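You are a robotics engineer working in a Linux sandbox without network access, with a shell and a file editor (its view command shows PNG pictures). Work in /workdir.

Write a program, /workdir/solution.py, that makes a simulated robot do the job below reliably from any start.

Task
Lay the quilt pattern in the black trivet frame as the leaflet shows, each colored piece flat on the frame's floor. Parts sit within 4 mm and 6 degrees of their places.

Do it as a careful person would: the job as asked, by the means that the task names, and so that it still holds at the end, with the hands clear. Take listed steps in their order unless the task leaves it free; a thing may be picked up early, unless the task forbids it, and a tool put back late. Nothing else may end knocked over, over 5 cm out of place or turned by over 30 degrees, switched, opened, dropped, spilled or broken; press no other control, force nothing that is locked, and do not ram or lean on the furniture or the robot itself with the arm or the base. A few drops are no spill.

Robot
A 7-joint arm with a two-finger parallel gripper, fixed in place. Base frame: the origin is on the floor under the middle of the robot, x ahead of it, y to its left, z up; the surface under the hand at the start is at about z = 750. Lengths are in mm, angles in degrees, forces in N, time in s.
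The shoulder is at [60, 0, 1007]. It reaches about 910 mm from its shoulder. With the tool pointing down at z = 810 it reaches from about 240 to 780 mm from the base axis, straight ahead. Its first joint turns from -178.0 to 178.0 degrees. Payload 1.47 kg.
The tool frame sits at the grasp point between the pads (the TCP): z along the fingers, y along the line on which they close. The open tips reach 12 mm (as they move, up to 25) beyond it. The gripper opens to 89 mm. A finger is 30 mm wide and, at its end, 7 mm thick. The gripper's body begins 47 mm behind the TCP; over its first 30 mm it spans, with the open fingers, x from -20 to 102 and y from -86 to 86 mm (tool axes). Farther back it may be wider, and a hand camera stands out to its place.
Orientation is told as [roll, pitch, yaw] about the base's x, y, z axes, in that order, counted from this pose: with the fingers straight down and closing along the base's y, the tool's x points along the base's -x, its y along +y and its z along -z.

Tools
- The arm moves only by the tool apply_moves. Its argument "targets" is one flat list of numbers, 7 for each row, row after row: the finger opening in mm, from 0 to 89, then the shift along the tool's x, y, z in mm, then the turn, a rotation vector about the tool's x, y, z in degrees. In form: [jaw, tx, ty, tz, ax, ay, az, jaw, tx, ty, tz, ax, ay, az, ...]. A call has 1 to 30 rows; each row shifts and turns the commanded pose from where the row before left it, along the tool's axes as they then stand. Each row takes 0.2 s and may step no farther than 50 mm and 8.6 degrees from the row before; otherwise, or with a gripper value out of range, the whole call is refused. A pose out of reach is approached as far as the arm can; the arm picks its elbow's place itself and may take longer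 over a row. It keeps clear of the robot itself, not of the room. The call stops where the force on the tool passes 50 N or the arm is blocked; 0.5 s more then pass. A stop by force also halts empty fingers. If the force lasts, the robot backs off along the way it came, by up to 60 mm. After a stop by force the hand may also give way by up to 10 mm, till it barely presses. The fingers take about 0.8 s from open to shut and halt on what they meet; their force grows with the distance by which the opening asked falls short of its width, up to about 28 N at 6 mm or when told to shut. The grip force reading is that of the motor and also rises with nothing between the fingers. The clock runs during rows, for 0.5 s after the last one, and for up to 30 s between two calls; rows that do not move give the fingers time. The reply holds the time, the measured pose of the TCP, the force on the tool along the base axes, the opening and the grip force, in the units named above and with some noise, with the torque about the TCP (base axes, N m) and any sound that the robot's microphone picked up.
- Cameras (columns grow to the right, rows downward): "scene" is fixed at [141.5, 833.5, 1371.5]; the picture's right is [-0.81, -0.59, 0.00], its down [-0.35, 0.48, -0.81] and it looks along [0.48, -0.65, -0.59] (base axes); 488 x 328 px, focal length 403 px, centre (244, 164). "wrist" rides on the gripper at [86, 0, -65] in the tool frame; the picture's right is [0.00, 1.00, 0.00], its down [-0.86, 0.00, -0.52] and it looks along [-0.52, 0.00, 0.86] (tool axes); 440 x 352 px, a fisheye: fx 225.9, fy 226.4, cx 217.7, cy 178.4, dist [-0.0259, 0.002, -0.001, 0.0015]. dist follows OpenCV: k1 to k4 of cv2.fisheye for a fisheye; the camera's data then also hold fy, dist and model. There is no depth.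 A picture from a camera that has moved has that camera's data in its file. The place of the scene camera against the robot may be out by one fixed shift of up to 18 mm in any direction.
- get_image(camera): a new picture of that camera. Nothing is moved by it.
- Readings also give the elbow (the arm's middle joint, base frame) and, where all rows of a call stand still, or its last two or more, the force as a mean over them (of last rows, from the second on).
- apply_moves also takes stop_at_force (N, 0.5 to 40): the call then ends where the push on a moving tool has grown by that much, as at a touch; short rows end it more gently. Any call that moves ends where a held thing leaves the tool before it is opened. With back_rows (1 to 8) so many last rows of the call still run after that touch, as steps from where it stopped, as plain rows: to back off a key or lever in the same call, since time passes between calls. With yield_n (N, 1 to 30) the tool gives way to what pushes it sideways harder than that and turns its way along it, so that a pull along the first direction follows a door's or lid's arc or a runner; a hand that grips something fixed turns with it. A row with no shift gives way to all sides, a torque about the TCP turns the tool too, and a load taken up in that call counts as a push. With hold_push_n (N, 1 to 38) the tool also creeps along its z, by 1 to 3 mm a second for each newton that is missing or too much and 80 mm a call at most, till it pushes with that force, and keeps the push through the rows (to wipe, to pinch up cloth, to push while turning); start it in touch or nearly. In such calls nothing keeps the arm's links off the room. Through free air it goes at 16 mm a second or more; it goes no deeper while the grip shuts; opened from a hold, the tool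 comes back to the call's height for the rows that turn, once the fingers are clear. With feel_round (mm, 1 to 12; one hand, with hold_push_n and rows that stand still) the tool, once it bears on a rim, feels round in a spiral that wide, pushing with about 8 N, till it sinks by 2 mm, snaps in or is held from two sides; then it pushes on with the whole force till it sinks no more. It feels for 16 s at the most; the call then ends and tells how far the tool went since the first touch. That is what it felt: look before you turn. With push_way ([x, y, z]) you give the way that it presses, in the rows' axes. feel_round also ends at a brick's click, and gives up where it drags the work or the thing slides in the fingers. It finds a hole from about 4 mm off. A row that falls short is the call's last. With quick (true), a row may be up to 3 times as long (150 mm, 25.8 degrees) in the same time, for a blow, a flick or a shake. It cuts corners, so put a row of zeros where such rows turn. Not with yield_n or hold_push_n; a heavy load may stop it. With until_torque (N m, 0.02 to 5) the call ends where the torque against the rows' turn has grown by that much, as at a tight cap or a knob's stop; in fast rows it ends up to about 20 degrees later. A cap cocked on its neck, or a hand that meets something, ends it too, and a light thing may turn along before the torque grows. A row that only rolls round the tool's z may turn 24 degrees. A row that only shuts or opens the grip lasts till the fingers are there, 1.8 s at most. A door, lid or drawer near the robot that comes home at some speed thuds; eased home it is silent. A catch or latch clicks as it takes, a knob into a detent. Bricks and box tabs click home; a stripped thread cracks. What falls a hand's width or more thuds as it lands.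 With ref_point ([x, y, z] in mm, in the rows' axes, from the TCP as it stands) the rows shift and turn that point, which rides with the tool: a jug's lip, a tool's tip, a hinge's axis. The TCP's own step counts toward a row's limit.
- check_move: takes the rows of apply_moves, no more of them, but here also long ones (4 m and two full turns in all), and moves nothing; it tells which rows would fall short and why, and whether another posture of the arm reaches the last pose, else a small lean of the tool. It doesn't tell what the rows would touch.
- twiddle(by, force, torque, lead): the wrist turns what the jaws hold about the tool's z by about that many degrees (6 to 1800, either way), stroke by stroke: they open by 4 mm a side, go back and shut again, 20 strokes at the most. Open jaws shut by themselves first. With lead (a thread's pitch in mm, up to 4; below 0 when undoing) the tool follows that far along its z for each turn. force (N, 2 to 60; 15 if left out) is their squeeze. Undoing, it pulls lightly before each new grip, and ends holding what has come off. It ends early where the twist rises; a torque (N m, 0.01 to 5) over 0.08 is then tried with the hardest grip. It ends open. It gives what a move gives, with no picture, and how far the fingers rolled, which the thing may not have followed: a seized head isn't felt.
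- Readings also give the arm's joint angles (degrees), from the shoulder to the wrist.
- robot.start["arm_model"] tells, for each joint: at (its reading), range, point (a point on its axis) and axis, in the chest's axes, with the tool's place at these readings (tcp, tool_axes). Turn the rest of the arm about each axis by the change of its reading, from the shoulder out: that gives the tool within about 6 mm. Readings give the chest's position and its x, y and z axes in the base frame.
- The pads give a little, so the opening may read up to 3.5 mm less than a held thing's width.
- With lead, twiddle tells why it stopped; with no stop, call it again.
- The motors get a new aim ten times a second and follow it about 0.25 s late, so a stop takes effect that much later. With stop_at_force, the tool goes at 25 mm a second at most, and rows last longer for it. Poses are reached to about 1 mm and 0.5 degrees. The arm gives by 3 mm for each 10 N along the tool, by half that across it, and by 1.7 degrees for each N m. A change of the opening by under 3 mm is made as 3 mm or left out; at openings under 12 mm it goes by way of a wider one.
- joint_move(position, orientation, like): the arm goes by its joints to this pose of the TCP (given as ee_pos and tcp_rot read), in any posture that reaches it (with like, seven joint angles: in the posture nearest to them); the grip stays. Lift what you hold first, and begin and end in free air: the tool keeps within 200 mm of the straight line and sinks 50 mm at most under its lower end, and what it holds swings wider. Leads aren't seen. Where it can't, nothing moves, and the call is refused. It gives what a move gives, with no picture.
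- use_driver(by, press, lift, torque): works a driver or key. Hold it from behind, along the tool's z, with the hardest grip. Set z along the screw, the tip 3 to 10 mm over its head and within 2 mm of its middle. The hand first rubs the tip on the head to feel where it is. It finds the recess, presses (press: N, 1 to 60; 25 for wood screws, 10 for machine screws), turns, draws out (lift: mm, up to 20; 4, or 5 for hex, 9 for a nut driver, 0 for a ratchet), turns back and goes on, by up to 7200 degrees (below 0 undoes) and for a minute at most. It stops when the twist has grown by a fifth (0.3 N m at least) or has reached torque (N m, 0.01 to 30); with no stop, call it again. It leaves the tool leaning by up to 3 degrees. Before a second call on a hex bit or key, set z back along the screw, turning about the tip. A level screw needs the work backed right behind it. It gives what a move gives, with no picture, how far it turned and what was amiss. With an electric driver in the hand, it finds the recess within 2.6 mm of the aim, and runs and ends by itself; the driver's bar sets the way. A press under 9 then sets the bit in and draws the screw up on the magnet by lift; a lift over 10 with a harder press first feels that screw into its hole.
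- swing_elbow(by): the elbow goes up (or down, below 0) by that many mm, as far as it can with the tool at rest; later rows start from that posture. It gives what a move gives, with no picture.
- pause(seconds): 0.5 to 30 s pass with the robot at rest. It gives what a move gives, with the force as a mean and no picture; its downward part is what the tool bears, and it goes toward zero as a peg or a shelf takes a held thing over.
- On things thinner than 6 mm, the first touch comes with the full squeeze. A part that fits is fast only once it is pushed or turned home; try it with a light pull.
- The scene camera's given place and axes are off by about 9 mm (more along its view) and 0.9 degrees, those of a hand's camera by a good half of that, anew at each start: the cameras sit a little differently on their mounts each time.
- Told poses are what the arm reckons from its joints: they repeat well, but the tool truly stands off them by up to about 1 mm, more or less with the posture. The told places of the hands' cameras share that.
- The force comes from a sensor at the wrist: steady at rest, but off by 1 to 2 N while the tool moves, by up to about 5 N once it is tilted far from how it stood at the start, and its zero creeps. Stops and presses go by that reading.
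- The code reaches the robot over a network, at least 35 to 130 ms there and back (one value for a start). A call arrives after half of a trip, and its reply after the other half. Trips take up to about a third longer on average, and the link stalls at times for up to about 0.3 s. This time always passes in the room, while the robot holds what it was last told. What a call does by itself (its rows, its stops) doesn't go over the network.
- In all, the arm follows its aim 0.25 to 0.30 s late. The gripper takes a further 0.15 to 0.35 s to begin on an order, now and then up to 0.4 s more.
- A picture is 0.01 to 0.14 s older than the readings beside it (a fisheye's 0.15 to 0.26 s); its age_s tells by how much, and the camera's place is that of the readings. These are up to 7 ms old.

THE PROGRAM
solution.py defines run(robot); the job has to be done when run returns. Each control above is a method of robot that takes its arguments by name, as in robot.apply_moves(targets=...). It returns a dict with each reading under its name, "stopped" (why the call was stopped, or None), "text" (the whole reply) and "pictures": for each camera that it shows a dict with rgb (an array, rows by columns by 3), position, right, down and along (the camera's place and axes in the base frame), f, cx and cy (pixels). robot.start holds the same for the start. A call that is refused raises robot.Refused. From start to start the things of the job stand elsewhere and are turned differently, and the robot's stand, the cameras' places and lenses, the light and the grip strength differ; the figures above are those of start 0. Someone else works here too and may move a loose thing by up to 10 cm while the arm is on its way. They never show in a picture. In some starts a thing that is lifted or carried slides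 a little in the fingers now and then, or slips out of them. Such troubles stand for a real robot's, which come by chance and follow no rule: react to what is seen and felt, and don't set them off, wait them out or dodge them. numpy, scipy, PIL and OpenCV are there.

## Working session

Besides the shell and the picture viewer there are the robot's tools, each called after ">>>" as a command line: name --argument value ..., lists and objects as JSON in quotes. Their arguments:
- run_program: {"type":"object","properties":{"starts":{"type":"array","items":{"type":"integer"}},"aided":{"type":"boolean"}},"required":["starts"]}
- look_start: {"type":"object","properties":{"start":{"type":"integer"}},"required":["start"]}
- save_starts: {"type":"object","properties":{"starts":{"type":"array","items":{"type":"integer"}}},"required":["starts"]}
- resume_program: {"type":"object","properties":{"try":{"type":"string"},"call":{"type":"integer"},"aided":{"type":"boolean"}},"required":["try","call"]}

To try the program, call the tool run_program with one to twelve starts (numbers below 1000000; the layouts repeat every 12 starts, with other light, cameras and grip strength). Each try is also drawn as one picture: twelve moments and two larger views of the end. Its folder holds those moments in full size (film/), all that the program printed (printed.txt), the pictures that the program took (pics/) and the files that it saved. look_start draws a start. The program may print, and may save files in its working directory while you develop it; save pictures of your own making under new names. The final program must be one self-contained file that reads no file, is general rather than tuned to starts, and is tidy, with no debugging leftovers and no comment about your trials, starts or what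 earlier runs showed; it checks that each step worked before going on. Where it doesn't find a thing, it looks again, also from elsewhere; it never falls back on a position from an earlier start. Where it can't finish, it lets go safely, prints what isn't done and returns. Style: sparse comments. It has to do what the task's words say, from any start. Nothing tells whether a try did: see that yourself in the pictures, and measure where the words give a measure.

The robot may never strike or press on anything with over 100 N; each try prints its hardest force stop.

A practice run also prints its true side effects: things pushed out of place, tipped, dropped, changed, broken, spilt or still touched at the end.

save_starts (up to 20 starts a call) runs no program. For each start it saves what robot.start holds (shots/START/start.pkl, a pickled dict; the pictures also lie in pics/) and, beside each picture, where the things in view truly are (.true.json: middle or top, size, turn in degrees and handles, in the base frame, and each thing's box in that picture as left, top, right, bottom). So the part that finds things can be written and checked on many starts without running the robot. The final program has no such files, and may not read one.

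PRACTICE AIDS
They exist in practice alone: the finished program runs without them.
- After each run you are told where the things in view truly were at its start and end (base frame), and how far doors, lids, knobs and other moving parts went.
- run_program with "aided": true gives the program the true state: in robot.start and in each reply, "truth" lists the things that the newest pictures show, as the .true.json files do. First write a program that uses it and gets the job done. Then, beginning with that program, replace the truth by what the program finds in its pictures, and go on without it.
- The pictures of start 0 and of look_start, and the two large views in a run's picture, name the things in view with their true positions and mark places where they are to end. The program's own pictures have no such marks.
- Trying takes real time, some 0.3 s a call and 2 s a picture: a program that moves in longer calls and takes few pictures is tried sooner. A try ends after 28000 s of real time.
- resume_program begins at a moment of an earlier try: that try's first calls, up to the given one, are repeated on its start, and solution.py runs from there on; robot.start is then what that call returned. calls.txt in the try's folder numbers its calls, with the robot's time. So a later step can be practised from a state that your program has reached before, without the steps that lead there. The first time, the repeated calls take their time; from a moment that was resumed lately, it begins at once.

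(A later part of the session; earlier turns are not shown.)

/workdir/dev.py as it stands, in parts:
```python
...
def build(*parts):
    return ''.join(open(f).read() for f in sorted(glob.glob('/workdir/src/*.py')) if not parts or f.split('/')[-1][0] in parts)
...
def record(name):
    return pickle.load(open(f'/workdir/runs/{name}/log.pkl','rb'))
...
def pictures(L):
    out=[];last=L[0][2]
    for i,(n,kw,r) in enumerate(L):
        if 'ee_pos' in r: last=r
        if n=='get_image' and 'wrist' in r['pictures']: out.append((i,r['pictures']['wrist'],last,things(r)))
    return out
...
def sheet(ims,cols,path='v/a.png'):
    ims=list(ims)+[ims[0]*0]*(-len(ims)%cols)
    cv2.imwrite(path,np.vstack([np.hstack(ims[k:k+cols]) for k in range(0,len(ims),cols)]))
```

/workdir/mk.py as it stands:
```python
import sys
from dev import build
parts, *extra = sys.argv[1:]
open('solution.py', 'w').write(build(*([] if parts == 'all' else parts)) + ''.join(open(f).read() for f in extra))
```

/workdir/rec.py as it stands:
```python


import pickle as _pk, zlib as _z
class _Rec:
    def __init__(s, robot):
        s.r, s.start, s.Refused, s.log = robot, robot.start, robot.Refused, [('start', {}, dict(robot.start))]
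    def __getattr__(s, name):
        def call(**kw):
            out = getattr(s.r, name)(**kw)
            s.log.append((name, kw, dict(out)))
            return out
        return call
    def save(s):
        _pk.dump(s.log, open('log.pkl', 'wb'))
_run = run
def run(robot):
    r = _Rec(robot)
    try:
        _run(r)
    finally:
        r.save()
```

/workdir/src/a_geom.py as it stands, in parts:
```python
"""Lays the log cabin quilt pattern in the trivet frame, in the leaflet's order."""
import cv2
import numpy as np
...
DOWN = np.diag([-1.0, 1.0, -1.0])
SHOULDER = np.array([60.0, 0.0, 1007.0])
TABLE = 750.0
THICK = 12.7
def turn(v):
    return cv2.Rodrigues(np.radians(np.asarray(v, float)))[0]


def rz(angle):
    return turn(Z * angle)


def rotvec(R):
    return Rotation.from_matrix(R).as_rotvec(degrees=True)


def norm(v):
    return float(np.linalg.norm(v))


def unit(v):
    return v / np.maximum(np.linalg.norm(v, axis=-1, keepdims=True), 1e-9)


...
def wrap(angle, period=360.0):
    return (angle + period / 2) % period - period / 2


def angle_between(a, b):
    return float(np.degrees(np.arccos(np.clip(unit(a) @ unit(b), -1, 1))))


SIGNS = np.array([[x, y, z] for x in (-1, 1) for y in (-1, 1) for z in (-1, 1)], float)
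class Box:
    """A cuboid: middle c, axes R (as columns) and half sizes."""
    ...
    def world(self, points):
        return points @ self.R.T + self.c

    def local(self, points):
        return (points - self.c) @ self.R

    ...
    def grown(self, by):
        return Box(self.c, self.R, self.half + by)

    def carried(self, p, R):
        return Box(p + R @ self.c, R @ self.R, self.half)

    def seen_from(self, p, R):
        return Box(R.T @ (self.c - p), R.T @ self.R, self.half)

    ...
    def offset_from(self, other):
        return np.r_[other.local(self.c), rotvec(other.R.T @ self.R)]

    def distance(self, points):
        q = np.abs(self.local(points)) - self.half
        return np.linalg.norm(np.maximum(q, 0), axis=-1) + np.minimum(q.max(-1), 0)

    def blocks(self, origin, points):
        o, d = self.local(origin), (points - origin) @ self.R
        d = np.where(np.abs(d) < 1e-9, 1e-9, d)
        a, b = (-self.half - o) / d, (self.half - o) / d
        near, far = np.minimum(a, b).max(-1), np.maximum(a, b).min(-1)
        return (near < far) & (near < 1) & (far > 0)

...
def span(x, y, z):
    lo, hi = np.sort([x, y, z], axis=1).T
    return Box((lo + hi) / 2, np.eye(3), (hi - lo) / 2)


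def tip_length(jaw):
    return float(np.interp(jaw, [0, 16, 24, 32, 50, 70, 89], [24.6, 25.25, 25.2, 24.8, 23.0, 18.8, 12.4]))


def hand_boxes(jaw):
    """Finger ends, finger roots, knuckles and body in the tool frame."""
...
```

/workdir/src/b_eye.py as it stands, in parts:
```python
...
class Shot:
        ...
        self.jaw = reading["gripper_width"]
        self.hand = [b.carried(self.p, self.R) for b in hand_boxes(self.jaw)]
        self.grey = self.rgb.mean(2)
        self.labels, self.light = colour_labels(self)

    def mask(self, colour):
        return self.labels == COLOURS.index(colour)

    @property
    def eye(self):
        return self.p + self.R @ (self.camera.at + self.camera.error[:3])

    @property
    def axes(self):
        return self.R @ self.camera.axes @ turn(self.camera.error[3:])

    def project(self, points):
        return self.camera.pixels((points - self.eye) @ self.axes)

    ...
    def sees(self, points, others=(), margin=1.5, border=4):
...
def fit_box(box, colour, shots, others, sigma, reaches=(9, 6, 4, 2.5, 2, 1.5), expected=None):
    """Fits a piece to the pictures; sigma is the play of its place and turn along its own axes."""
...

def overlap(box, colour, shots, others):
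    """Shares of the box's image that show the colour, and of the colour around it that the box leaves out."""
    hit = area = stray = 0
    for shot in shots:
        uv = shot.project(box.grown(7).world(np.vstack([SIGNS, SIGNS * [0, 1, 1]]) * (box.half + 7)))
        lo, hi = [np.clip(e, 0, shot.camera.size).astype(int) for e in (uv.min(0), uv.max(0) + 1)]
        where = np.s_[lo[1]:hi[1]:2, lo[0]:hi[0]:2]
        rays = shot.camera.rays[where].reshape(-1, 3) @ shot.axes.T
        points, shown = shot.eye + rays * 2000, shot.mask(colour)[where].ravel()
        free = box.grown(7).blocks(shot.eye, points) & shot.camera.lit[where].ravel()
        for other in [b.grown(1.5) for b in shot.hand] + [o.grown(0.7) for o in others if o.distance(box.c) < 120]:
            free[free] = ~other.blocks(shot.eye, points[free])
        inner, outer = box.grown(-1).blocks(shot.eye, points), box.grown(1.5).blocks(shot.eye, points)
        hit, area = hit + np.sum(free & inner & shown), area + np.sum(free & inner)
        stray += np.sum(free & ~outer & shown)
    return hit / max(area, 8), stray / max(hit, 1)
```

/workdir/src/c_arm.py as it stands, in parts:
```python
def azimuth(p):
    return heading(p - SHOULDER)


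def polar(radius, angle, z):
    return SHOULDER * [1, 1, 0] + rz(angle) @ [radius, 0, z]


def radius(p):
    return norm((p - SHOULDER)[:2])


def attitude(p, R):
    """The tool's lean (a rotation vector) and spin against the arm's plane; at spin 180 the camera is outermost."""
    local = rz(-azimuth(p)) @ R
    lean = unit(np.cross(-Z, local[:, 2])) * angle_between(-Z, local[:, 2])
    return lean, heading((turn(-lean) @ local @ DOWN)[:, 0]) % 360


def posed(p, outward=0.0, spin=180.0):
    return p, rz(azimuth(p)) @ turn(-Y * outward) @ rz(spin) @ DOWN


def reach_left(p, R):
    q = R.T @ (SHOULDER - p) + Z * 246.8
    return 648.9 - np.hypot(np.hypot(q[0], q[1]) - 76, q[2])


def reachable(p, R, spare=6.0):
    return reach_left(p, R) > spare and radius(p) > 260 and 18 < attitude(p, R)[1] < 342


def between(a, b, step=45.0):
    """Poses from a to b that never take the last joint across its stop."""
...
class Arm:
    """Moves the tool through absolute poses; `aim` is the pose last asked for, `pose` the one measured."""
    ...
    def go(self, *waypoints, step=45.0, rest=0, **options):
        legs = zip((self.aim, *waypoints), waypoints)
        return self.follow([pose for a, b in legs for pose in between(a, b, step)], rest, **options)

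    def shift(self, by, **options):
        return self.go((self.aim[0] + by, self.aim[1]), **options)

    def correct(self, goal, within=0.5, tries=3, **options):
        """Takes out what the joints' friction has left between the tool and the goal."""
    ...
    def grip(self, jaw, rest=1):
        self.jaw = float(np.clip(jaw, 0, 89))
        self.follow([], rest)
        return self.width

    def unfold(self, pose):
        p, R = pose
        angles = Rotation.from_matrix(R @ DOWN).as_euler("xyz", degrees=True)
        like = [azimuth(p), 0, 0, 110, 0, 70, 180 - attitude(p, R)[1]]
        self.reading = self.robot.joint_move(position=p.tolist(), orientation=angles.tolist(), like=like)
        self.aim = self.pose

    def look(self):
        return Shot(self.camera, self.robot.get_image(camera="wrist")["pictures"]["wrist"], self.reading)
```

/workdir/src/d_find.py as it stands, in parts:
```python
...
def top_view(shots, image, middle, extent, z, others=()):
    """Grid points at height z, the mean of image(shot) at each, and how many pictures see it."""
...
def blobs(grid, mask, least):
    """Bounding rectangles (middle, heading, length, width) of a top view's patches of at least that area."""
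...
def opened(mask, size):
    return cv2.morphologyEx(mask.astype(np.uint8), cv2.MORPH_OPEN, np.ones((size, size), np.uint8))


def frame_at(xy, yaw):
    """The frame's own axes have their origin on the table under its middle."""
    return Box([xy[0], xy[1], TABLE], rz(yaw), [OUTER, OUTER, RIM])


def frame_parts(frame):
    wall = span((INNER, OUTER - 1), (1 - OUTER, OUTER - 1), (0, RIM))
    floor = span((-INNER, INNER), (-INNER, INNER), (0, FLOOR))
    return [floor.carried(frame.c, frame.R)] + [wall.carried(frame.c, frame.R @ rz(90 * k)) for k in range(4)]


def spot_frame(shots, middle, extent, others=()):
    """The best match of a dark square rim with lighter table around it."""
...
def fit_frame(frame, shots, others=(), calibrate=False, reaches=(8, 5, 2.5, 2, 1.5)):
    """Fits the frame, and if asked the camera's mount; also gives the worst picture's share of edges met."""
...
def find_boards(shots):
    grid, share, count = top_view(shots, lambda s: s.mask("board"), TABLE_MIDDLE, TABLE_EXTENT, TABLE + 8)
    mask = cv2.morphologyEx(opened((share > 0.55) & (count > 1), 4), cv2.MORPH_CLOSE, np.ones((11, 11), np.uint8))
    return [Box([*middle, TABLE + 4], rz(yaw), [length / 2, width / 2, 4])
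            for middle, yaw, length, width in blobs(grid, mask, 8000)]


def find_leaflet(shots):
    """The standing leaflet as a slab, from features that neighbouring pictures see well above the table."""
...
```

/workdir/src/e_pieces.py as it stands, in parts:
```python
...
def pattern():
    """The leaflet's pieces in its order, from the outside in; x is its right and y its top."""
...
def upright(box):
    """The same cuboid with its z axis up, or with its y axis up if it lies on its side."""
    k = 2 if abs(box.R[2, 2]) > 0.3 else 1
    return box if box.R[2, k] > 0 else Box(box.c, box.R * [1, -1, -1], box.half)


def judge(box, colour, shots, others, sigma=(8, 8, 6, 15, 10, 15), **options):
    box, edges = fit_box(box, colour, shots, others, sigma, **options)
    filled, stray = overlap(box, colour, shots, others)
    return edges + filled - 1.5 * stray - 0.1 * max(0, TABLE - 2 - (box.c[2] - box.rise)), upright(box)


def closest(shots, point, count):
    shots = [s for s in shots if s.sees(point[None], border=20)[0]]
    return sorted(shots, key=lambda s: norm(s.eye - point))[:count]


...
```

```bash
cd /workdir && python3 - <<'E'
s=open('src/e_pieces.py').read()
s=s[:s.index("def closest(")]+'''def settled(score, box, colour, shots, others, levels):
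    """Prefers a pose that lies level on one of these heights where the pictures allow it."""
    k = int(np.abs(box.R[2]).argmax())
    if k == 0 or 2 * (box.rise - box.half[k] * box.R[2, k]) > 4.5:
        return score, box
    z = min(levels, key=lambda level: abs(level + box.half[k] - box.c[2])) + box.half[k]
    level = Box([*box.c[:2], z], rz(box.yaw) @ turn(X * 90 * (k == 1)), box.half)
    sigma = np.full(6, 0.02)
    sigma[[0, 3 - k, 3 + k]] = 5
    flat = judge(level, colour, shots, others, sigma, reaches=(2.5, 2, 1.5))
    return (max(flat[0], score), flat[1]) if flat[0] > score - 0.12 else (score, box)


def closest(shots, point, count):
    shots = [s for s in shots if s.sees(point[None], border=20)[0]]
    return sorted(shots, key=lambda s: norm(s.eye - point))[:count]


def best_pose(piece, point, yaw, shots, others):
    """Tries the ways in which a piece can lie, flat, on its side or propped on an edge."""
    slope = min(25.0, 600 / piece.half[0] / 2)
    starts = [(0, pitch, roll) for pitch in (0, slope, -slope) for roll in (0, 90)] + [(0, 0, 35), (0, 0, -35)]
    if piece.half[0] < 13:
        starts += [(0, pitch, roll) for pitch in (18, -18) for roll in (22, -22)] + [(90, 0, 0), (90, 0, 90)]
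    boxes = [Box(point, rz(yaw + spin) @ turn(Y * pitch) @ turn(X * roll), piece.half) for spin, pitch, roll in starts]
    return max((judge(box, piece.colour, shots, others) for box in boxes), key=lambda fit: fit[0])


def sightings(pieces, shots, middle, extent, others):
    """Scored poses for pieces of one colour, from every patch of it that the pictures agree on."""
    colour, found = pieces[0].colour, []
    grid, share, count = top_view(shots, lambda s: opened(s.mask(colour), 3), middle, extent, TABLE + 14, others)
    for xy, yaw, length, width in blobs(grid, opened((share > 0.6) & (count > 1), 3), 110):
        point = np.array([*xy, TABLE + 12])
        near = closest(shots, point, 4)
        for piece in pieces:
            if len(near) > 1 and width < 45 and -24 < length - 2 * piece.half[0] < 20:
                found.append((*best_pose(piece, point, yaw, near, others), piece, near))
    return sorted(found, key=lambda f: -f[0])
'''
open('src/e_pieces.py','w').write(s)
E
cat > src/f_plan.py <<'E'


BITE = 4.5


def skin(box, step):
    """Points on a box's faces, at most `step` apart."""
    axes = [np.linspace(-h, h, int(np.ceil(2 * h / step)) + 1) for h in box.half]
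    points = np.stack(np.meshgrid(*axes), -1).reshape(-1, 3)
    return box.world(points[(np.abs(points) > box.half - 1e-6).any(1)])


@functools.lru_cache(None)
def hand_points(jaw):
    """Points on the finger ends, and on the rest of the hand and wrist."""
    boxes = hand_boxes(jaw) + [span((20, 104), (-32, 32), (-125, -47)), span((-50, 50), (-50, 50), (-290, -160))]
    return (np.vstack([skin(boxes[k], 4) for k in (0, 4)]),
            np.vstack([skin(box, 11 if k < 8 else 18) for k, box in enumerate(boxes) if k not in (0, 4)]))


def gap(points, obstacles):
    """The least distance of the points from the table and the obstacles."""
    least, middle = points[:, 2].min() - TABLE, points.mean(0)
    extent = np.linalg.norm(points - middle, axis=1).max()
    for box in obstacles:
        if box.distance(middle) - extent < least:
            least = min(least, box.distance(points).min())
    return float(least)


def room(pose, jaw, obstacles):
    """The free space round the hand; all but the finger ends need 5 mm more."""
    p, R = pose
    ends, rest = hand_points(round(jaw))
    return min(gap(p + ends @ R.T, obstacles), gap(p + rest @ R.T, obstacles) - 5)


def backed(pose, by):
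    return pose[0] - pose[1][:, 2] * by, pose[1]


def raised(pose, by):
    return pose[0] + Z * by, pose[1]


def holding(box, held):
    """The tool pose that puts a piece, which lies at `held` in the tool frame, where the box is."""
    R = box.R @ held.R.T
    return box.c - R @ held.c, R


def half_turn(box):
    return Box(box.c, box.R * [-1, -1, 1], box.half)


class Grasp:
    """A true grasp takes the top edge of a piece's sides squarely, as laying it needs."""

    def __init__(self, pose, width, jaw, true, aligned):
        self.pose, self.width, self.jaw, self.true, self.aligned = pose, width, jaw, true, aligned


def grasps(box):
    """Ways to take a piece, the plainest first."""
    options = []
    for up, across in itertools.permutations(range(3), 2):
        top = box.R[:, up] * np.sign(box.R[2, up])
        along = 3 - up - across
        if top[2] < 0.55 or box.half[across] > 37:
            continue
        slack = max(box.half[along] - 14, 0)
        offsets = {0, *np.clip([-18, 18, -slack, slack], -slack, slack)}
        for side, offset, pitch, roll, skew in itertools.product(
                (1, -1), offsets, (0, 15, -15, 28, -28, 40, -40), (0, 10, -10), (0, 15, -15, 30, -30)):
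            aligned = pitch == roll == skew == 0
            true = aligned and up == 2 and box.half[across] == box.half[1] and abs(offset) < 19
            cost = abs(offset) / 40 + abs(pitch) / 15 + abs(roll) / 6 + abs(skew) / 12 + 3 * (not true)
            y = box.R[:, across] * side
            R = np.stack([np.cross(y, -top), y, -top], 1)
            cost += (across == 0) * 0.8 + 3 * (1 - top[2]) - 0.3 * R[:, 0] @ unit(box.c - SHOULDER)
            point = box.c + box.R[:, along] * offset + top * box.half[up]
            options.append((cost, R, point, top, 2 * box.half[[across, along]], pitch, roll, skew, true, aligned))
    for _, R, point, top, (width, length), pitch, roll, skew, true, aligned in sorted(options, key=lambda o: o[0]):
        R = R @ rz(skew) @ turn(X * roll) @ turn(Y * pitch)
        bite = np.array([-12 * np.sign(pitch), 0, tip_length(width) + 1 - np.cos(np.radians(pitch))])
        need = width + min(length, 30) * abs(np.sin(np.radians(skew))) * 1.2
        for depth, play in itertools.product((BITE, 3.5) if aligned else (9, 7, 5.5), (14, 7)):
            pose = (point - top * depth - R @ bite, R)
            if not (reachable(*pose) and reachable(*backed(pose, 45))):
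                break
            yield Grasp(pose, width, min(need + play, 89), true, aligned)


def plan_grasp(box, obstacles, skip=0):
    def free(grasp):
        jaws = (grasp.jaw, (grasp.jaw + grasp.width) / 2 + 1, grasp.width + 2)
        return (grasp.pose[1][2, 0] > -0.45
                and all(room(grasp.pose, jaw, obstacles) > 1 for jaw in jaws)
                and room(backed(grasp.pose, 25), grasp.jaw, obstacles) > 1)

    return next(itertools.islice(filter(free, grasps(box)), skip, None), None)


def squeezed(box, pose):
    """Where a piece lies in the tool frame once the pads have squared it."""
    held = box.seen_from(*pose)
    k = int(np.abs(held.R[1]).argmax())
    y = held.R[:, k] * np.sign(held.R[1, k])
    fix = turn(unit(np.cross(y, Y)) * angle_between(y, Y))
    bite = Z * tip_length(0)
    return Box((bite + fix @ (held.c - bite)) * [1, 0, 1], fix @ held.R, held.half)


def free_spots(near, obstacles):
    """Bare places on the table within easy reach, the best first."""
    spots = np.array([polar(r, a, TABLE + 4) for r in range(300, 561, 20) for a in range(-48, 61, 3)])
    spots = spots[spots[:, 0] > 330]
    space = np.min([box.distance(spots) for box in obstacles] + [np.full(len(spots), 115.0)], 0)
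    return spots[np.argsort(np.linalg.norm(spots - near, axis=1) / 40 - space)]


def plan_set_down(held, near, obstacles, jaw, roll_over):
    """A tool pose that sets the held piece on the table: flat, tipped towards flat, or else as it lay."""
    k = 2 if roll_over else int(np.abs(held.R[2]).argmax())
    for spot in free_spots(near, obstacles)[:60:4]:
        for spin, sign in itertools.product((180, 135, 225, 90, 270), (1, -1)):
            face = held.R[:, k] * sign
            tilt = angle_between(face, Z)
            if tilt > 105:
                continue
            R = posed(spot, 0, spin)[1] @ turn(unit(np.cross(face, Z)) * min(tilt, 52))
            box = held.carried(np.zeros(3), R)
            pose = (np.array([*spot[:2], TABLE + box.rise]) - box.c, R)
            points = skin(held.carried(*pose), 8) + Z * 5
            if reachable(*pose) and R[2, 0] > -0.45 and room(raised(pose, 3), jaw, obstacles) > 1 \
                    and gap(points, [b.grown(15) for b in obstacles]) > 0:
                return pose
    return None
E
cat > src/g_job.py <<'E'


CARRY = TABLE + 80


class Job:
    def __init__(self, robot):
        self.arm, self.pieces = Arm(robot), pattern()
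        self.frame, self.boards, self.leaflet = None, [], []
        self.piece = self.held = None

    def boxes(self, *but):
        return [p.box for p in self.pieces if p.box is not None and p not in but]

    def obstacles(self, *but):
        frame = frame_parts(self.frame) if self.frame else []
        return self.boards + self.leaflet + frame + self.boxes(*but)

    def in_frame(self, point):
        return self.frame is not None and np.abs(self.frame.local(point)[:2]).max() < INNER + 2

    def clear(self, waypoints):
        obstacles, load = self.obstacles(), skin(self.held, 12) if self.held else None
        for a, b in zip(waypoints, waypoints[1:]):
            for p, R in between(a, b, 30):
                if reach_left(p, R) < 1 or radius(p) < 250 or room((p, R), self.arm.jaw, obstacles) < 6:
                    return False
                if self.held and gap(p + load @ R.T, obstacles) < 6:
                    return False
        return True

    def travel(self, goal, rest=2):
        """Goes from free air to free air, by way of higher and nearer poses if the straight line isn't clear."""
        def drawn_in(pose, most, z):
            p = polar(min(radius(pose[0]), most), azimuth(pose[0]), max(pose[0][2], z))
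            return p, pose[1]

        start = self.arm.aim
        routes = [[goal]] + [[drawn_in(start, most, z), drawn_in(goal, most, z), goal]
                             for most, z in ((900, CARRY + 10), (620, CARRY + 10), (520, CARRY + 50))]
        route = next((r for r in routes if self.clear([start] + r)), routes[-1])
        return self.arm.go(*route, rest=rest)

    def look_from(self, eye, outward=30.0, spin=180.0):
        """Takes a picture with the camera at this place, or as near to it as is safe."""
        for inward in range(0, 300, 12):
            at = eye - rz(azimuth(eye)) @ X * inward
            p = at - posed(at, outward, spin)[1] @ self.arm.camera.at
            pose = posed(polar(max(radius(p), 275), azimuth(p), p[2]), outward, spin)
            if reachable(*pose) and room(pose, self.arm.jaw, self.obstacles()) > 14:
                break
        self.travel(pose)
        return self.arm.look()

    def sweep(self, shift=0.0):
        self.arm.jaw = 89.0
        far = [(640, a) for a in (-30, -12, 6, 24, 42)]
        near = [(430, a) for a in (52, 28, 6, -16, -40)]
        return [self.look_from(polar(r + shift, a + shift / 5, TABLE + 300)) for r, a in far + near]

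    def place_frame(self, frame):
        """Takes a new pose of the frame, along with what lies in it."""
        old = self.frame or frame_at(frame.c, -90)
        frame = frame_at(frame.c, old.yaw + wrap(frame.yaw - old.yaw, 90))
        for piece in self.pieces:
            if piece.box is not None and self.in_frame(piece.box.c):
                piece.box = piece.box.seen_from(old.c, old.R).carried(frame.c, frame.R)
        self.frame = frame

    def calibrate(self):
        """Finds the camera's mount from views of the empty frame; False if the frame moved meanwhile."""
        self.arm.camera.error = np.zeros(6)
        shots = [self.look_from(self.frame.c + [-10, 0, 230])]
        self.place_frame(spot_frame(shots, self.frame.c[:2], (130, 130)))
        views = [((-30, 0, 70), 35, 180), ((-45, 55, 95), 0, 180), ((-10, 0, 85), 0, 105), ((0, 0, 110), 25, 35),
                 ((0, 0, 100), 28, 90), ((-45, -55, 95), 0, 180), ((-10, 0, 85), 0, 255), ((0, 0, 100), 28, 270),
                 ((0, 0, 120), 0, 325)]
        for offset, outward, spin in views:
            self.travel(posed(self.frame.c + offset, outward, spin))
            shots.append(self.arm.look())
        frame, share = fit_frame(self.frame, shots, calibrate=True, reaches=(20, 14, 8, 5, 2.5, 2, 1.5, 1.5))
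        self.place_frame(frame)
        print('calibrated', share, self.arm.camera.error.round(2), self.frame.c.round(1), round(self.frame.yaw, 1))
        return share > 0.6

    def study(self):
        """Finds the frame, the leaflet, the boards and the pieces."""
        self.arm.unfold(posed(polar(430, 0, 1000)))
        for attempt in range(4):
            shots = self.sweep(-15 * attempt)
            self.leaflet = find_leaflet(shots)
            self.place_frame(spot_frame(shots, TABLE_MIDDLE, (280, 480), self.leaflet))
            if self.calibrate() or self.calibrate():
                self.take_stock(shots)
                return True
        return False

    def take_stock(self, shots):
        self.leaflet = find_leaflet(shots) or self.leaflet
        self.boards = find_boards(shots)
        self.refresh(shots, TABLE_MIDDLE, TABLE_EXTENT)

    def track_frame(self, shots):
        """Follows the frame in these pictures, also if it has been moved."""
        def hiding():
            return self.boxes() + ([self.held.carried(shots[0].p, shots[0].R)] if self.held else [])

        frame, share = fit_frame(self.frame, shots, hiding())
        if share < 0.6:
            old = self.frame
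            self.place_frame(spot_frame(shots, old.c[:2], (130, 130)))
            frame, share = fit_frame(self.frame, shots, hiding())
            if share < 0.6:
                frame = old
        self.place_frame(frame)
        return share >= 0.6

    def refresh(self, shots, middle, extent, wanted=None):
        """Drops poses that the pictures deny, and gives loose pieces the poses that the pictures show."""
        loose = [p for p in self.pieces if not p.laid and p is not self.piece]
        for piece in loose:
            near = closest(shots, piece.box.c, 2) if piece.box else []
            if piece is wanted or near and overlap(piece.box, piece.colour, near, self.obstacles(piece))[0] < 0.4:
                piece.box = None
        for colour in dict.fromkeys(p.colour for p in loose):
            group, done = [p for p in loose if p.colour == colour], []
            known = [p.box.grown(2.5) for p in self.pieces if p.box and (p.colour == colour or p.laid)]
            for score, box, piece, near in sightings(group, shots, middle, extent, self.leaflet + known):
                if piece not in done and all(p.box.distance(box.c) > 3 for p in done) \
                        and score > (1.55 if piece.box else 1.15):
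                    levels = (FLOOR, FLOOR + THICK) if self.in_frame(box.c) else (0, 8)
                    piece.score, piece.box = settled(score, box, colour, near, self.obstacles(piece), np.add(levels, TABLE))
                    done.append(piece)

    def locate(self, piece, around=None):
        """Looks at a piece from close by, searching further afield if it isn't there."""
        self.arm.jaw = 89.0
        for attempt in range(5):
            if piece.box is None and around is None:
                shots = self.sweep(15 - 10 * attempt)
                self.track_frame(closest(shots, self.frame.c, 3) or shots)
                self.take_stock(shots)
                if piece.box is None:
                    continue
            if piece.box is None:
                middle, across, height = around, rz(azimuth(around)) @ Y, 230
            else:
                middle, across, height = piece.box.c, rz(piece.box.yaw + 25 * attempt) @ Y, 165
            eyes = [np.array([*middle[:2], TABLE + height]) + across * s - rz(azimuth(middle)) @ X * 15 for s in (-48, 48)]
            eyes.sort(key=lambda eye: norm(eye - self.arm.aim[0]))
            shots = [self.look_from(eye) for eye in eyes]
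            if self.in_frame(middle):
                self.track_frame(shots)
            self.refresh(shots, middle[:2], (190, 190), piece)
            around = None
            if piece.box is not None and height < 200 and norm(piece.box.c - middle) < 35:
                return shots
        return None

    def pick(self, piece, shots, skip):
        """Takes the piece and lifts it; returns the grasp, or None if that failed."""
        arm, grasp = self.arm, plan_grasp(piece.box, self.obstacles(piece), skip)
        if grasp is None:
            print('no grasp', piece)
            return None
        arm.jaw = grasp.jaw
        self.travel(backed(grasp.pose, 36))
        shot, others = arm.look(), self.obstacles(piece)
        filled, stray = overlap(piece.box, piece.colour, [shot], others)
        print('pick', piece, 'score %.2f' % piece.score, piece.box.c.round(1), round(piece.box.yaw), round(piece.box.tilt), 'true', grasp.true, 'lean', attitude(*grasp.pose)[0].round(), round(attitude(*grasp.pose)[1]), 'fill %.2f %.2f' % (filled, stray))
        if filled < 0.7 or stray > 0.3:
            return None
        if not (arm.go(backed(grasp.pose, 14), step=12) and arm.go(grasp.pose, step=3.5, stop_at_force=5)
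                and arm.correct(grasp.pose, stop_at_force=5)):
            print('  blocked', arm.reading['stopped'])
            arm.go(backed(arm.aim, 40), step=15)
            return None
        width, pose = arm.grip(0), arm.pose
        held = squeezed(piece.box, pose)
        print('  width', width, 'err', (pose[0] - grasp.pose[0]).round(1), arm.reading['contact_force'], 'held', held.c.round(1))
        if not -4.5 < width - grasp.width < 2:
            arm.grip(max(grasp.jaw, width + 6))
            arm.go(backed(arm.aim, 40), step=15)
            return None
        self.piece, self.held, piece.box = piece, held, None
        low = held.carried(*pose)
        lift = CARRY - 40 - min(low.c[2] - low.rise, pose[0][2] - 35)
        arm.go(raised(arm.aim, 8), step=4)
        up = raised(arm.aim, max(lift - 8, 10))
        arm.go(up if reachable(*up, spare=1) else backed(arm.aim, 45), step=15)
        return grasp if self.still_held() else None

    def still_held(self):
        if self.arm.width > 6:
            return True
        print('  lost', self.arm.reading['stopped'])
        self.piece = self.held = None
        return False

    def see_held(self, shot):
        """Measures how the piece lies between the pads."""
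        box = self.held.carried(shot.p, shot.R)
        sigma = np.r_[np.abs(self.held.R.T) @ [4, 0.5, 1.0], np.abs(self.held.R.T) @ [0.5, 1.5, 0.5]]
        box, edges = fit_box(box, self.piece.colour, [shot], [], sigma, reaches=(5, 2.5, 2, 1.5))
        print('  held %.2f' % edges, box.seen_from(shot.p, shot.R).offset_from(self.held).round(2))
        self.held = box.seen_from(shot.p, shot.R)
        return edges

    def let_go(self, jaw, away):
        piece, arm = self.piece, self.arm
        piece.box = upright(self.held.carried(*arm.pose))
        self.piece = self.held = None
        arm.grip(jaw, rest=2)
        arm.go(backed(arm.aim, 12), step=6)
        arm.go(raised(backed(arm.aim, away), 25), step=20)

    def set_down(self, roll_over):
        """Puts the piece on a bare part of the table, to be taken again."""
        arm, jaw = self.arm, self.arm.width + 9
        pose = plan_set_down(self.held, arm.aim[0], self.obstacles(), jaw, roll_over)
        pose = pose or plan_set_down(self.held, arm.aim[0], [], jaw, False)
        self.travel(raised(pose, 40), rest=0)
        if self.still_held():
            arm.go(raised(pose, 10), step=12)
            arm.go(raised(pose, -5), step=2, stop_at_force=3)
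            print('  set down', (arm.pose[0] - pose[0]).round(1), arm.reading['contact_force'], arm.reading['joint angles'])
            arm.shift(Z * 2)
            self.let_go(jaw, 25)

    def goal(self, piece):
        """The piece's place, turned so that the camera is on the side away from the robot."""
        home = piece.home(self.frame)
        turns = (0, 90, 180, 270) if piece.half[0] == piece.half[1] else (0, 180)
        boxes = [Box(home.c, home.R @ rz(a), home.half) for a in turns]
        return min(boxes, key=lambda box: abs(attitude(*holding(box, self.held))[1] - 180))

    def lay(self, piece):
        """One end goes in first and is slid home; then the piece is levelled and slid against its neighbour."""
        arm = self.arm
        if self.held.R[2, 2] > 0:
            self.held = Box(self.held.c, self.held.R * [1, -1, -1], self.held.half)
        if self.held.R[0, 0] < 0:
            self.held = half_turn(self.held)
        for height in (55, 24):
            for _ in range(3):
                before = self.goal(piece)
                self.travel(raised(holding(before, self.held), height))
                if not self.still_held():
                    return
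                shot = arm.look()
                seen = self.track_frame([shot])
                if seen and norm(self.goal(piece).c - before.c) < 12:
                    break
            self.see_held(shot)
        goal = self.goal(piece)
        start = self.frame
        outward = goal.local(self.frame.c) * -1
        end = np.sign((self.origin - self.frame.c) @ goal.R[:, 0] + 1e-3)
        side = np.sign(outward[1]) if abs(outward[1]) > 1 else 1.0
        square = piece.half[0] == piece.half[1]
        length, width, _ = piece.half

        def barrier(x, y):
            wall = np.abs(self.frame.local(goal.world(np.array([x, y, 0])))[:2]).max() > INNER - 2
            return RIM - FLOOR if wall else THICK

        low, high, beside = barrier(end * length, 0), barrier(-end * length, 0), barrier(0, side * width)
        pitch = np.degrees(np.arctan((high + 3 - (low - 3)) / (2 * length)))
        pitch = max(pitch, 1.0)
        pivot = np.array([end * length, side * width * square, 3 - THICK / 2])
        tilt = np.array([-side * pitch * square, end * pitch, 0])

        def pose(along, across, z, share):
            R = goal.R @ turn(tilt * share)
            corner = goal.world(pivot + [end * along, side * across, z])
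            return holding(Box(corner - R @ pivot, R, goal.half), self.held)

        depth = tip_length(2 * width) - (self.held.c[2] - THICK / 2)
        final = max(beside + 1.3 + depth - THICK, 0.8)
        entry = max(low - 3, final) - 2.0 * square
        push = 2.0
        aside = push if square else -2.5
        guard = dict(stop_at_force=8)
        ok = arm.go(pose(-2.5, -2.5, max(low, beside) + 3 + 3 * square, 1), step=6) and arm.correct(pose(-2.5, -2.5, max(low, beside) + 3 + 3 * square, 1))
        for name, target in (('in', pose(-2.5, -2.5, entry, 1)), ('slid', pose(push, aside, entry, 1)),
                             ('level', pose(push + 0.3, aside, min(entry, max(high - 4, final)), 0)), ('side', pose(push + 0.3, push, final, 0))):
            ok = ok and arm.go(target, step=2.5, **guard) and arm.correct(target, within=0.7, tries=2, **guard)
            print('   ', name, ok, (goal.R.T @ (arm.pose[0] - target[0]) * [end, side, 1]).round(1), arm.reading['contact_force'], end='')
        print()
        self.let_go(2 * width + 5, 20)
        self.last = (start, goal, end, side)

    def inspect(self, piece):
        self.arm.jaw = 89.0
        home = piece.home(self.frame)
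        across = home.R[:, 1]
        shots = [self.look_from(np.array([*home.c[:2], TABLE + 150]) + across * s) for s in (-40, 40)]
        piece.box = home
        self.track_frame(shots)
        home = piece.home(self.frame)
        others = self.obstacles(piece)
        score, box = judge(home, piece.colour, shots, others)
        start, goal, end, side = self.last
        moved = goal.R.T @ (home.c - piece.home(start).c) * [end, side, 1]
        off = box.offset_from(home)
        print('  laid %.2f' % score, off.round(1), 'frame moved', moved[:2].round(2), round(self.frame.yaw - start.yaw, 2), 't', self.arm.reading['clock'])
        piece.box = box
        piece.laid = score > 1.2 and np.abs(off[:2]).max() < 3 and abs(off[2]) < 2 and box.rise < THICK / 2 + 2
        if piece.laid:
            piece.box = Box([*box.c[:2], home.c[2]], rz(box.yaw), box.half)

    def do(self, piece):
        around, misses = None, 0
        for _ in range(6):
            shots = self.locate(piece, around)
            if shots is None:
                return False
            around = piece.box.c
            grasp = self.pick(piece, shots, misses // 2)
            if grasp is None:
                misses += 1
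            elif grasp.true:
                self.lay(piece)
                around = self.arm.pose[0]
                if piece.box is not None:
                    self.inspect(piece)
                if piece.laid:
                    return True
            else:
                self.set_down(grasp.aligned)
                around = self.arm.pose[0]
        return False


def run(robot):
    job = Job(robot)
    if not job.study():
        print("Not done: the frame was not found.")
        return
    job.origin = job.frame.c
    print([str(p) for p in job.pieces if p.box is None])
    for piece in job.pieces[:6]:
        if not job.do(piece):
            print("Not done:", piece)
            break
E
sed -i 's/^import cv2$/import functools\nimport itertools\n\nimport cv2/' src/a_geom.py
python3 mk.py all rec.py && python3 - <<'E'
from dev import *
exec(build())
import time
for c,yaw,L in [((731,543,756.35),-15,88),((756,470,756.35),103,56),((753,472,764.35),90,152),((806,332,756.35),113,40),((600,300,764.35),90,72),((720,500,756.35),127,152)]:
    t=time.time();b=Box(c,rz(yaw),[L/2,8,6.35]);g=plan_grasp(b,[])
    if g is None: print(None,time.time()-t);continue
    h=squeezed(b,g.pose);p=plan_set_down(h,g.pose[0],[],25,g.aligned)
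    print(g.true,g.width,g.jaw,g.pose[0],attitude(*g.pose),rotvec(b.R.T@g.pose[1]@DOWN),h.c,p[0],attitude(*p),h.carried(*p).tilt,time.time()-t)
b=Box((500,200,758),rz(20)@turn(X*90),[76,8,6.35]);g=plan_grasp(b,[]);h=squeezed(b,g.pose);p=plan_set_down(h,g.pose[0],[],21,g.aligned);print(g.width,g.true,g.aligned,p,h.carried(*p).tilt,room(p,21,[]))
E
```

```text
False 16.0 48.0 [695.08 548.9  780.94] (array([-17.43, -36.  ,   0.  ]), 154.16286486064888) [  51.72   13.86 -142.09] [13.57  0.   43.48] [447.67 349.06 780.94] (array([ -0., -40.,   0.]), 180.0) 8.537736462515939e-07 0.06783819198608398
False 56.0 70.0 [751.19 468.89 778.25] (array([-14.43, -37.31,   0.  ]), 158.84792382375056) [-31.3   31.3   85.99] [-10.3   -0.    19.94] [525.52 302.31 778.25] (array([ -0., -40.,   0.]), 180.0) 8.537736462515939e-07 0.04082918167114258
False 16.0 30.0 [748.13 408.69 789.31] (array([ 19.5 , -22.27,   0.  ]), 241.7928828757022) [  42.81  -15.02 -171.69] [44.03  0.   52.05] [490.14 248.34 781.64] (array([ -0., -28.,   0.]), 180.0) 0.0 0.057190895080566406
False 40.0 54.0 [805.33 331.72 780.63] (array([ -0.48, -28.  ,   0.  ]), 179.0081298182891) [-21.95  21.95  88.04] [-10.76   0.    21.78] [570.92 227.48 780.63] (array([ -0., -28.,   0.]), 180.0) 1.7075472925031877e-06 0.03573155403137207
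True 16.0 30.0 [600.   300.   791.45] (array([ 0., -0.,  0.]), 240.94539590092285) [  0.   0. 180.] [ 0.   0.  27.1] [544.97 280.   783.45] (array([ 0., -0.,  0.]), 180.0) 0.0 0.04503321647644043
None 0.06789445877075195Traceback (most recent call last):
  File "<stdin>", line 9, in <module>
TypeError: __main__.Box.carried() argument after * must be an iterable, not NoneType
```

```bash
cd /workdir && sed -i 's/min(tilt, 52)/min(tilt, 48)/' src/f_plan.py && python3 - <<'E'
s=open('src/g_job.py').read()
s=s.replace("arm, jaw = self.arm, self.arm.width + 9","arm, jaw = self.arm, 2 * np.abs(self.held.R[1]) @ self.held.half + (4 if roll_over else 8)")
s=s.replace("arm.shift(Z * 2)","arm.shift(Z * 1.2)")
open('src/g_job.py','w').write(s)
E
python3 mk.py all rec.py && python3 - <<'E'
from dev import *
exec(build())
b=Box((500,200,758),rz(20)@turn(X*90),[76,8,6.35]);g=plan_grasp(b,[]);h=squeezed(b,g.pose);p=plan_set_down(h,g.pose[0],[],16.7,g.aligned);print(g.width,g.true,g.aligned,p,h.carried(*p).tilt,room(p,16.7,[]))
E
```

```text
12.7 False True (array([507.15, 175.81, 779.22]), array([[ 0.91,  0.27, -0.3 ],
       [ 0.41, -0.61,  0.68],
       [-0.  , -0.74, -0.67]])) 42.0 0.8097035643835397
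```

>>> run_program --starts '[1]'

```text
start 1: the program ran to its end; ended at 136 s after 77 calls; force stops 0; side effects: none; picture: runs/008_start1/film.png
truly, at the start (base frame, mm): trivet frame middle [481.0, 102.0, 756.0], turned -150.0 degrees; square inlay block middle [632.0, -130.0, 764.0], turned -157.0 degrees; short inlay log middle [504.0, 274.0, 764.0], turned -90.0 degrees; long inlay log middle [461.0, -85.0, 758.0], turned 81.0 degrees; short inlay log middle [531.0, 523.0, 756.0], turned 175.0 degrees; long inlay log middle [706.0, 461.0, 764.0], turned 86.0 degrees; short inlay log middle [548.0, -303.0, 761.0], turned -133.0 degrees; long inlay log middle [602.0, 299.0, 764.0], turned -90.0 degrees; short inlay log middle [655.0, 247.0, 764.0], turned -107.0 degrees; long inlay log middle [705.0, -185.0, 764.0], turned -161.0 degrees; short inlay log middle [650.0, 421.0, 764.0], turned -90.0 degrees; long inlay log middle [590.0, 420.0, 764.0], turned -89.0 degrees; short inlay log middle [700.0, 323.0, 764.0], turned -90.0 degrees; long inlay log middle [660.0, -40.0, 764.0], turned -132.0 degrees; short inlay log middle [553.0, 330.0, 764.0], turned -90.0 degrees; long inlay log middle [589.0, -189.0, 764.0], turned -90.0 degrees
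truly, at the end (base frame, mm): trivet frame middle [481.0, 102.0, 756.0], turned -150.0 degrees; short inlay log middle [504.0, 274.0, 764.0], turned -90.0 degrees; long inlay log middle [461.0, -85.0, 758.0], turned 81.0 degrees; short inlay log middle [531.0, 523.0, 756.0], turned 175.0 degrees; long inlay log middle [706.0, 461.0, 764.0], turned 86.0 degrees; short inlay log middle [548.0, -303.0, 761.0], turned -133.0 degrees; long inlay log middle [602.0, 299.0, 764.0], turned -90.0 degrees; short inlay log middle [655.0, 247.0, 764.0], turned -107.0 degrees; long inlay log middle [705.0, -185.0, 764.0], turned -161.0 degrees; short inlay log middle [650.0, 421.0, 764.0], turned -90.0 degrees; long inlay log middle [590.0, 420.0, 764.0], turned -89.0 degrees; short inlay log middle [700.0, 323.0, 764.0], turned -90.0 degrees; long inlay log middle [660.0, -40.0, 764.0], turned -132.0 degrees; short inlay log middle [553.0, 330.0, 764.0], turned -90.0 degrees; long inlay log middle [589.0, -189.0, 764.0], turned -90.0 degrees; long inlay log middle [503.0, 396.0, 764.0], turned -90.0 degrees
calibrated 0.87248322147651 [-1.91  2.25 -3.59  0.25  0.19  0.45] [481.  101.8 750. ] -60.2
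[]
pick purple 152 mm piece score 1.84 [503.5 395.8 763.7] 90 1 true True lean [ 1.  1. -0.] 229 fill 0.00 0.00
pick purple 152 mm piece score 1.85 [503.6 396.  763.8] 90 1 true True lean [ 1.  1. -0.] 229 fill 0.00 0.00
pick purple 152 mm piece score 1.84 [503.7 395.8 763.9] 90 1 true True lean [ 1.  0. -0.] 229 fill 0.00 0.00
pick purple 152 mm piece score 1.81 [503.7 396.  764.2] 90 1 true True lean [ 1.  1. -0.] 229 fill 0.00 0.00
pick purple 152 mm piece score 1.81 [503.5 395.9 764. ] 90 1 true True lean [ 1.  1. -0.] 229 fill 0.00 0.00
pick purple 152 mm piece score 1.80 [503.6 395.7 763.7] 90 1 true True lean [ 1.  0. -0.] 229 fill 0.00 0.00
Not done: purple 152 mm piece
```

```bash
cd /workdir && python3 - <<'E'
s=open('src/a_geom.py').read()
old=s[s.index("    def blocks(self"):s.index("    @property\n    def rise")]
new='''    def entry(self, origin, rays):
        """How many of its own lengths each ray runs before it meets the box; infinite for a miss."""
        o, d = self.local(origin), rays @ self.R
        d = np.where(np.abs(d) < 1e-9, 1e-9, d)
        a, b = (-self.half - o) / d, (self.half - o) / d
        near, far = np.minimum(a, b).max(-1), np.maximum(a, b).min(-1)
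        return np.where((near < far) & (far > 0), near, np.inf)

    def blocks(self, origin, points):
        return self.entry(origin, points - origin) < 1

'''
open('src/a_geom.py','w').write(s.replace(old,new))
s=open('src/b_eye.py').read()
s=s[:s.index("def overlap(")]+'''def overlap(box, colour, shots, others):
    """Shares of the box's image that show the colour, and of the colour around it that the box leaves out."""
    hit = area = stray = 0
    others = [o for o in others if o.distance(box.c) < box.half.max() + 50]
    for shot in shots:
        uv = shot.project(box.world(np.vstack([SIGNS, SIGNS * [0, 1, 1]]) * (box.half + 7)))
        lo, hi = [np.clip(e, 0, shot.camera.size).astype(int) for e in (uv.min(0), uv.max(0) + 1)]
        where, eye = np.s_[lo[1]:hi[1]:2, lo[0]:hi[0]:2], shot.eye
        rays = shot.camera.rays[where].reshape(-1, 3) @ shot.axes.T
        ok = (box.grown(7).entry(eye, rays) < np.inf) & shot.camera.lit[where].ravel()
        rays, shown = rays[ok], shot.mask(colour)[where].ravel()[ok]
        depth = box.grown(-1).entry(eye, rays)
        inner, outer = depth < np.inf, box.grown(1.5).entry(eye, rays) == np.inf
        for other in [b.grown(1.5) for b in shot.hand] + [o.grown(0.5) for o in others]:
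            meets = other.entry(eye, rays)
            inner &= meets > depth
            if other.half.max() < 80:
                outer &= meets == np.inf
        hit, area, stray = hit + np.sum(inner & shown), area + np.sum(inner), stray + np.sum(outer & shown)
    return hit / max(area, 8), stray / max(hit, 1)
'''
open('src/b_eye.py','w').write(s)
E
cat > replay.py <<'E'
from dev import *
import sys
class Done(Exception): pass
class Fake:
    class Refused(Exception): pass
    def __init__(s,L): s.L=L;s.k=0;s.start=L[0][2];s.last=s.start
    def __getattr__(s,name):
        def call(**kw):
            if s.k+1>=len(s.L): raise Done
            if name=='get_image':
                while s.L[s.k+1][0]!='get_image':
                    s.k+=1
                    if s.k+1>=len(s.L): raise Done
                s.k+=1;return s.L[s.k][2]
            if s.L[s.k+1][0]!='get_image': s.k+=1;s.last=s.L[s.k][2]
            return s.last
        return call
if __name__=='__main__':
    exec(build())
    try: run(Fake(record(sys.argv[1])))
    except Done: print('end of log')
E
python3 mk.py all rec.py; time python3 replay.py 008_start1 | head -5
```

```text
calibrated 0.87248322147651 [-1.91  2.25 -3.59  0.25  0.19  0.45] [481.  101.8 750. ] -60.2
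[]
pick purple 152 mm piece score 1.84 [503.5 395.8 764.3] 90 0 true True lean [ 0.  0. -0.] 229 fill 1.00 0.00
  width 88.8 err [  2.6 -37.4  24.4] [-0.1, 0.0, 0.0] held [-25.6  -0.   44.6]
pick purple 152 mm piece score 1.85 [503.6 395.9 764.3] 90 0 true True lean [ 0.  0. -0.] 229 fill 1.00 0.00
real	0m19.587s
user	0m19.795s
sys	0m0.347s
```

>>> run_program --starts '[1]'

```text
start 1: the program ran to its end; ended at 386 s after 281 calls; force stops 0; side effects: none; picture: runs/009_start1/film.png
truly, at the start (base frame, mm): trivet frame middle [481.0, 102.0, 756.0], turned -150.0 degrees; square inlay block middle [632.0, -130.0, 764.0], turned -157.0 degrees; short inlay log middle [504.0, 274.0, 764.0], turned -90.0 degrees; long inlay log middle [461.0, -85.0, 758.0], turned 81.0 degrees; short inlay log middle [531.0, 523.0, 756.0], turned 175.0 degrees; long inlay log middle [706.0, 461.0, 764.0], turned 86.0 degrees; short inlay log middle [548.0, -303.0, 761.0], turned -133.0 degrees; long inlay log middle [602.0, 299.0, 764.0], turned -90.0 degrees; short inlay log middle [655.0, 247.0, 764.0], turned -107.0 degrees; long inlay log middle [705.0, -185.0, 764.0], turned -161.0 degrees; short inlay log middle [650.0, 421.0, 764.0], turned -90.0 degrees; long inlay log middle [590.0, 420.0, 764.0], turned -89.0 degrees; short inlay log middle [700.0, 323.0, 764.0], turned -90.0 degrees; long inlay log middle [660.0, -40.0, 764.0], turned -132.0 degrees; short inlay log middle [553.0, 330.0, 764.0], turned -90.0 degrees; long inlay log middle [589.0, -189.0, 764.0], turned -90.0 degrees
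truly, at the end (base frame, mm): trivet frame middle [481.0, 101.0, 756.0], turned -150.0 degrees; square inlay block middle [632.0, -130.0, 764.0], turned -157.0 degrees; short inlay log middle [504.0, 274.0, 764.0], turned -90.0 degrees; long inlay log middle [461.0, -85.0, 758.0], turned 81.0 degrees; short inlay log middle [531.0, 523.0, 756.0], turned 175.0 degrees; long inlay log middle [706.0, 461.0, 764.0], turned 86.0 degrees; short inlay log middle [548.0, -303.0, 761.0], turned -133.0 degrees; long inlay log middle [602.0, 299.0, 764.0], turned -90.0 degrees; short inlay log middle [655.0, 247.0, 764.0], turned -107.0 degrees; long inlay log middle [705.0, -185.0, 764.0], turned -161.0 degrees; short inlay log middle [650.0, 421.0, 764.0], turned -90.0 degrees; long inlay log middle [590.0, 420.0, 764.0], turned -89.0 degrees; short inlay log middle [700.0, 323.0, 764.0], turned -90.0 degrees; long inlay log middle [523.0, 126.0, 762.0], turned 121.0 degrees; short inlay log middle [516.0, 43.0, 762.0], turned -150.0 degrees; long inlay log middle [427.0, 59.0, 762.0], turned -59.0 degrees
.2 -2.   0.2] [-4.3, -8.2, 3.3]
  laid 1.83 [-0.2  0.4 -0.5  0.3  0.1  0. ] frame moved [ 0.73 -0.14] 0.25 t 122.7
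pick purple 136 mm piece score 1.90 [ 504.8 -179.2  764.3] 88 0 true True lean [ 0. -0.  0.] 110 fill 1.00 0.00
  width 15.6 err [ 0.5 -0.1  0.3] [0.0, -0.3, 0.3] held [-0.3  0.  27.4]
  held 0.86 [ 0.12 -0.18  0.03 -0.02  0.13 -0.12]
  held 0.88 [-0.1  -0.05 -0.17 -0.02  0.11  0.01]
    in True [ 0.4  0.3 -0.2] [-0.2, -0.4, -0.3]    slid True [-1.2 -0.   0.7] [3.0, 2.6, 4.8]    level True [-0.5 -0.2  0.8] [2.5, 0.7, 4.1]    side True [-0.3 -1.8  1.6] [5.7, -6.3, 7.3]
  laid 1.81 [ 0.4  0.3 -1.4 -1.1  0.1 -0.2] frame moved [ 0.41 -0.1 ] 0.1 t 169.2
pick orange 136 mm piece score 1.74 [ 588.8 -189.3  764.3] 90 0 true True lean [ 0. -0.  0.] 109 fill 1.00 0.00
  width 15.6 err [-0.  -0.1  0.2] [-0.1, -0.3, 0.2] held [-0.3 -0.  27.2]
  held 0.88 [-0.39 -0.2   0.16  0.05  0.04 -0.07]
  held 0.91 [ 0.05 -0.02  0.02  0.02  0.03  0.02]
    in True [-0.4  0.1 -0.2] [-0.2, -0.3, 0.1]    slid True [-1.   0.6  0. ] [-4.3, 4.8, 2.3]    level True [-0.7 -0.1  0.8] [-3.6, 1.9, 3.1]    side True [-0.4 -1.4  0.9] [2.9, 7.2, 5.7]
  laid 1.90 [ 0.5  0.1 -0.5  2.3 -0.  -0. ] frame moved [1.78 0.24] 0.47 t 222.3
pick orange 120 mm piece score 1.78 [552.6 330.  764.3] 90 0 true True lean [-0.  0.  0.] 237 fill 1.00 0.02
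  width 15.6 err [ 0.1 -0.2  0.1] [0.0, -0.3, 0.2] held [ 0.3 -0.  27.2]
  held 0.90 [ 0.27 -0.21  0.17  0.03  0.04 -0.08]
  held 0.91 [ 0.04 -0.02  0.03  0.02 -0.03  0.03]
    in True [-0.6 -0.1  0.1] [0.1, 0.0, -0.1]    slid True [-0.5  0.1  0.3] [-2.3, -1.2, 1.3]    level True [-1.  -0.6  0. ] [-3.0, -1.6, 0.9]    side True [-0.8 -1.3 -0.1] [-7.4, 3.3, 2.5]
  laid 1.77 [-0.7 -0.4 -0.3 -1.9  0.1 -0. ] frame moved [0.05 0.17] 0.01 t 272.9
pick green 120 mm piece score 1.82 [660.  -40.2 764.4] 48 0 true True lean [ 0. -0.  0.] 232 fill 1.00 0.00
  width 15.6 err [-0.2  0.5  0.1] [0.1, 0.1, -0.2] held [-0.2  0.  27.3]
  held 0.90 [ 0.53 -0.16  0.03  0.01  0.26 -0.11]
  held 0.87 [ 0.22  0.01  0.19 -0.01 -0.05 -0.03]
    in True [ 0.3 -0.1  0.6] [-0.4, -0.1, -0.1]    slid True [-0.3 -0.1  0.7] [0.8, -2.7, 0.8]    level True [-0.8 -0.5 -0.4] [0.6, -4.0, 1.0]    side True [-1.  -0.9 -0.3] [-0.7, -6.1, 1.4]
  laid 1.68 [-4.1 -3.6 -1.3 -1.3  0.3  0.3] frame moved [0.18 0.27] 0.01 t 325.9
no grasp green 120 mm piece
no grasp green 120 mm piece
no grasp green 120 mm piece
no grasp green 120 mm piece
no grasp green 120 mm piece
Not done: green 120 mm piece
```

```bash
cd /workdir && head -9 runs/009_start1/printed.txt; python3 - <<'E'
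from dev import *
L=record('009_start1');P=pictures(L);print(len(P))
sel=[22,23,24,25,26,-19,-14,-13,-12,-11][:10]
sheet([cv2.resize(P[k][1]['rgb'][...,::-1],None,fx=1.3,fy=1.3) for k in [22,23,24,25,52,53,54,55,56]],3)
E
```

```text
calibrated 0.8717948717948718 [-2.02  2.19 -3.62  0.27  0.2   0.42] [481.1 101.9 750. ] -60.2
[]
pick purple 152 mm piece score 1.84 [503.3 395.8 764.3] 90 0 true True lean [ 0.  0. -0.] 229 fill 1.00 0.00
  width 15.6 err [ 0.3  0.1 -0.5] [0.1, -0.2, 0.0] held [-0.2 -0.  26.6]
  held 0.85 [-0.06 -0.19  0.1  -0.04  0.07 -0.1 ]
  held 0.86 [ 0.06  0.   -0.12 -0.01  0.2   0.01]
    in True [ 0.4 -0.2  0.3] [-0.2, -0.3, -0.1]    slid True [-0.8  0.3 -0.1] [1.7, -5.0, 0.8]    level True [-1.  -0.9  0.2] [1.9, -5.5, 0.8]    side True [-1.2 -2.   0.2] [-4.3, -8.2, 3.3]
  laid 1.83 [-0.2  0.4 -0.5  0.3  0.1  0. ] frame moved [ 0.73 -0.14] 0.25 t 122.7
pick purple 136 mm piece score 1.90 [ 504.8 -179.2  764.3] 88 0 true True lean [ 0. -0.  0.] 110 fill 1.00 0.00
77
```

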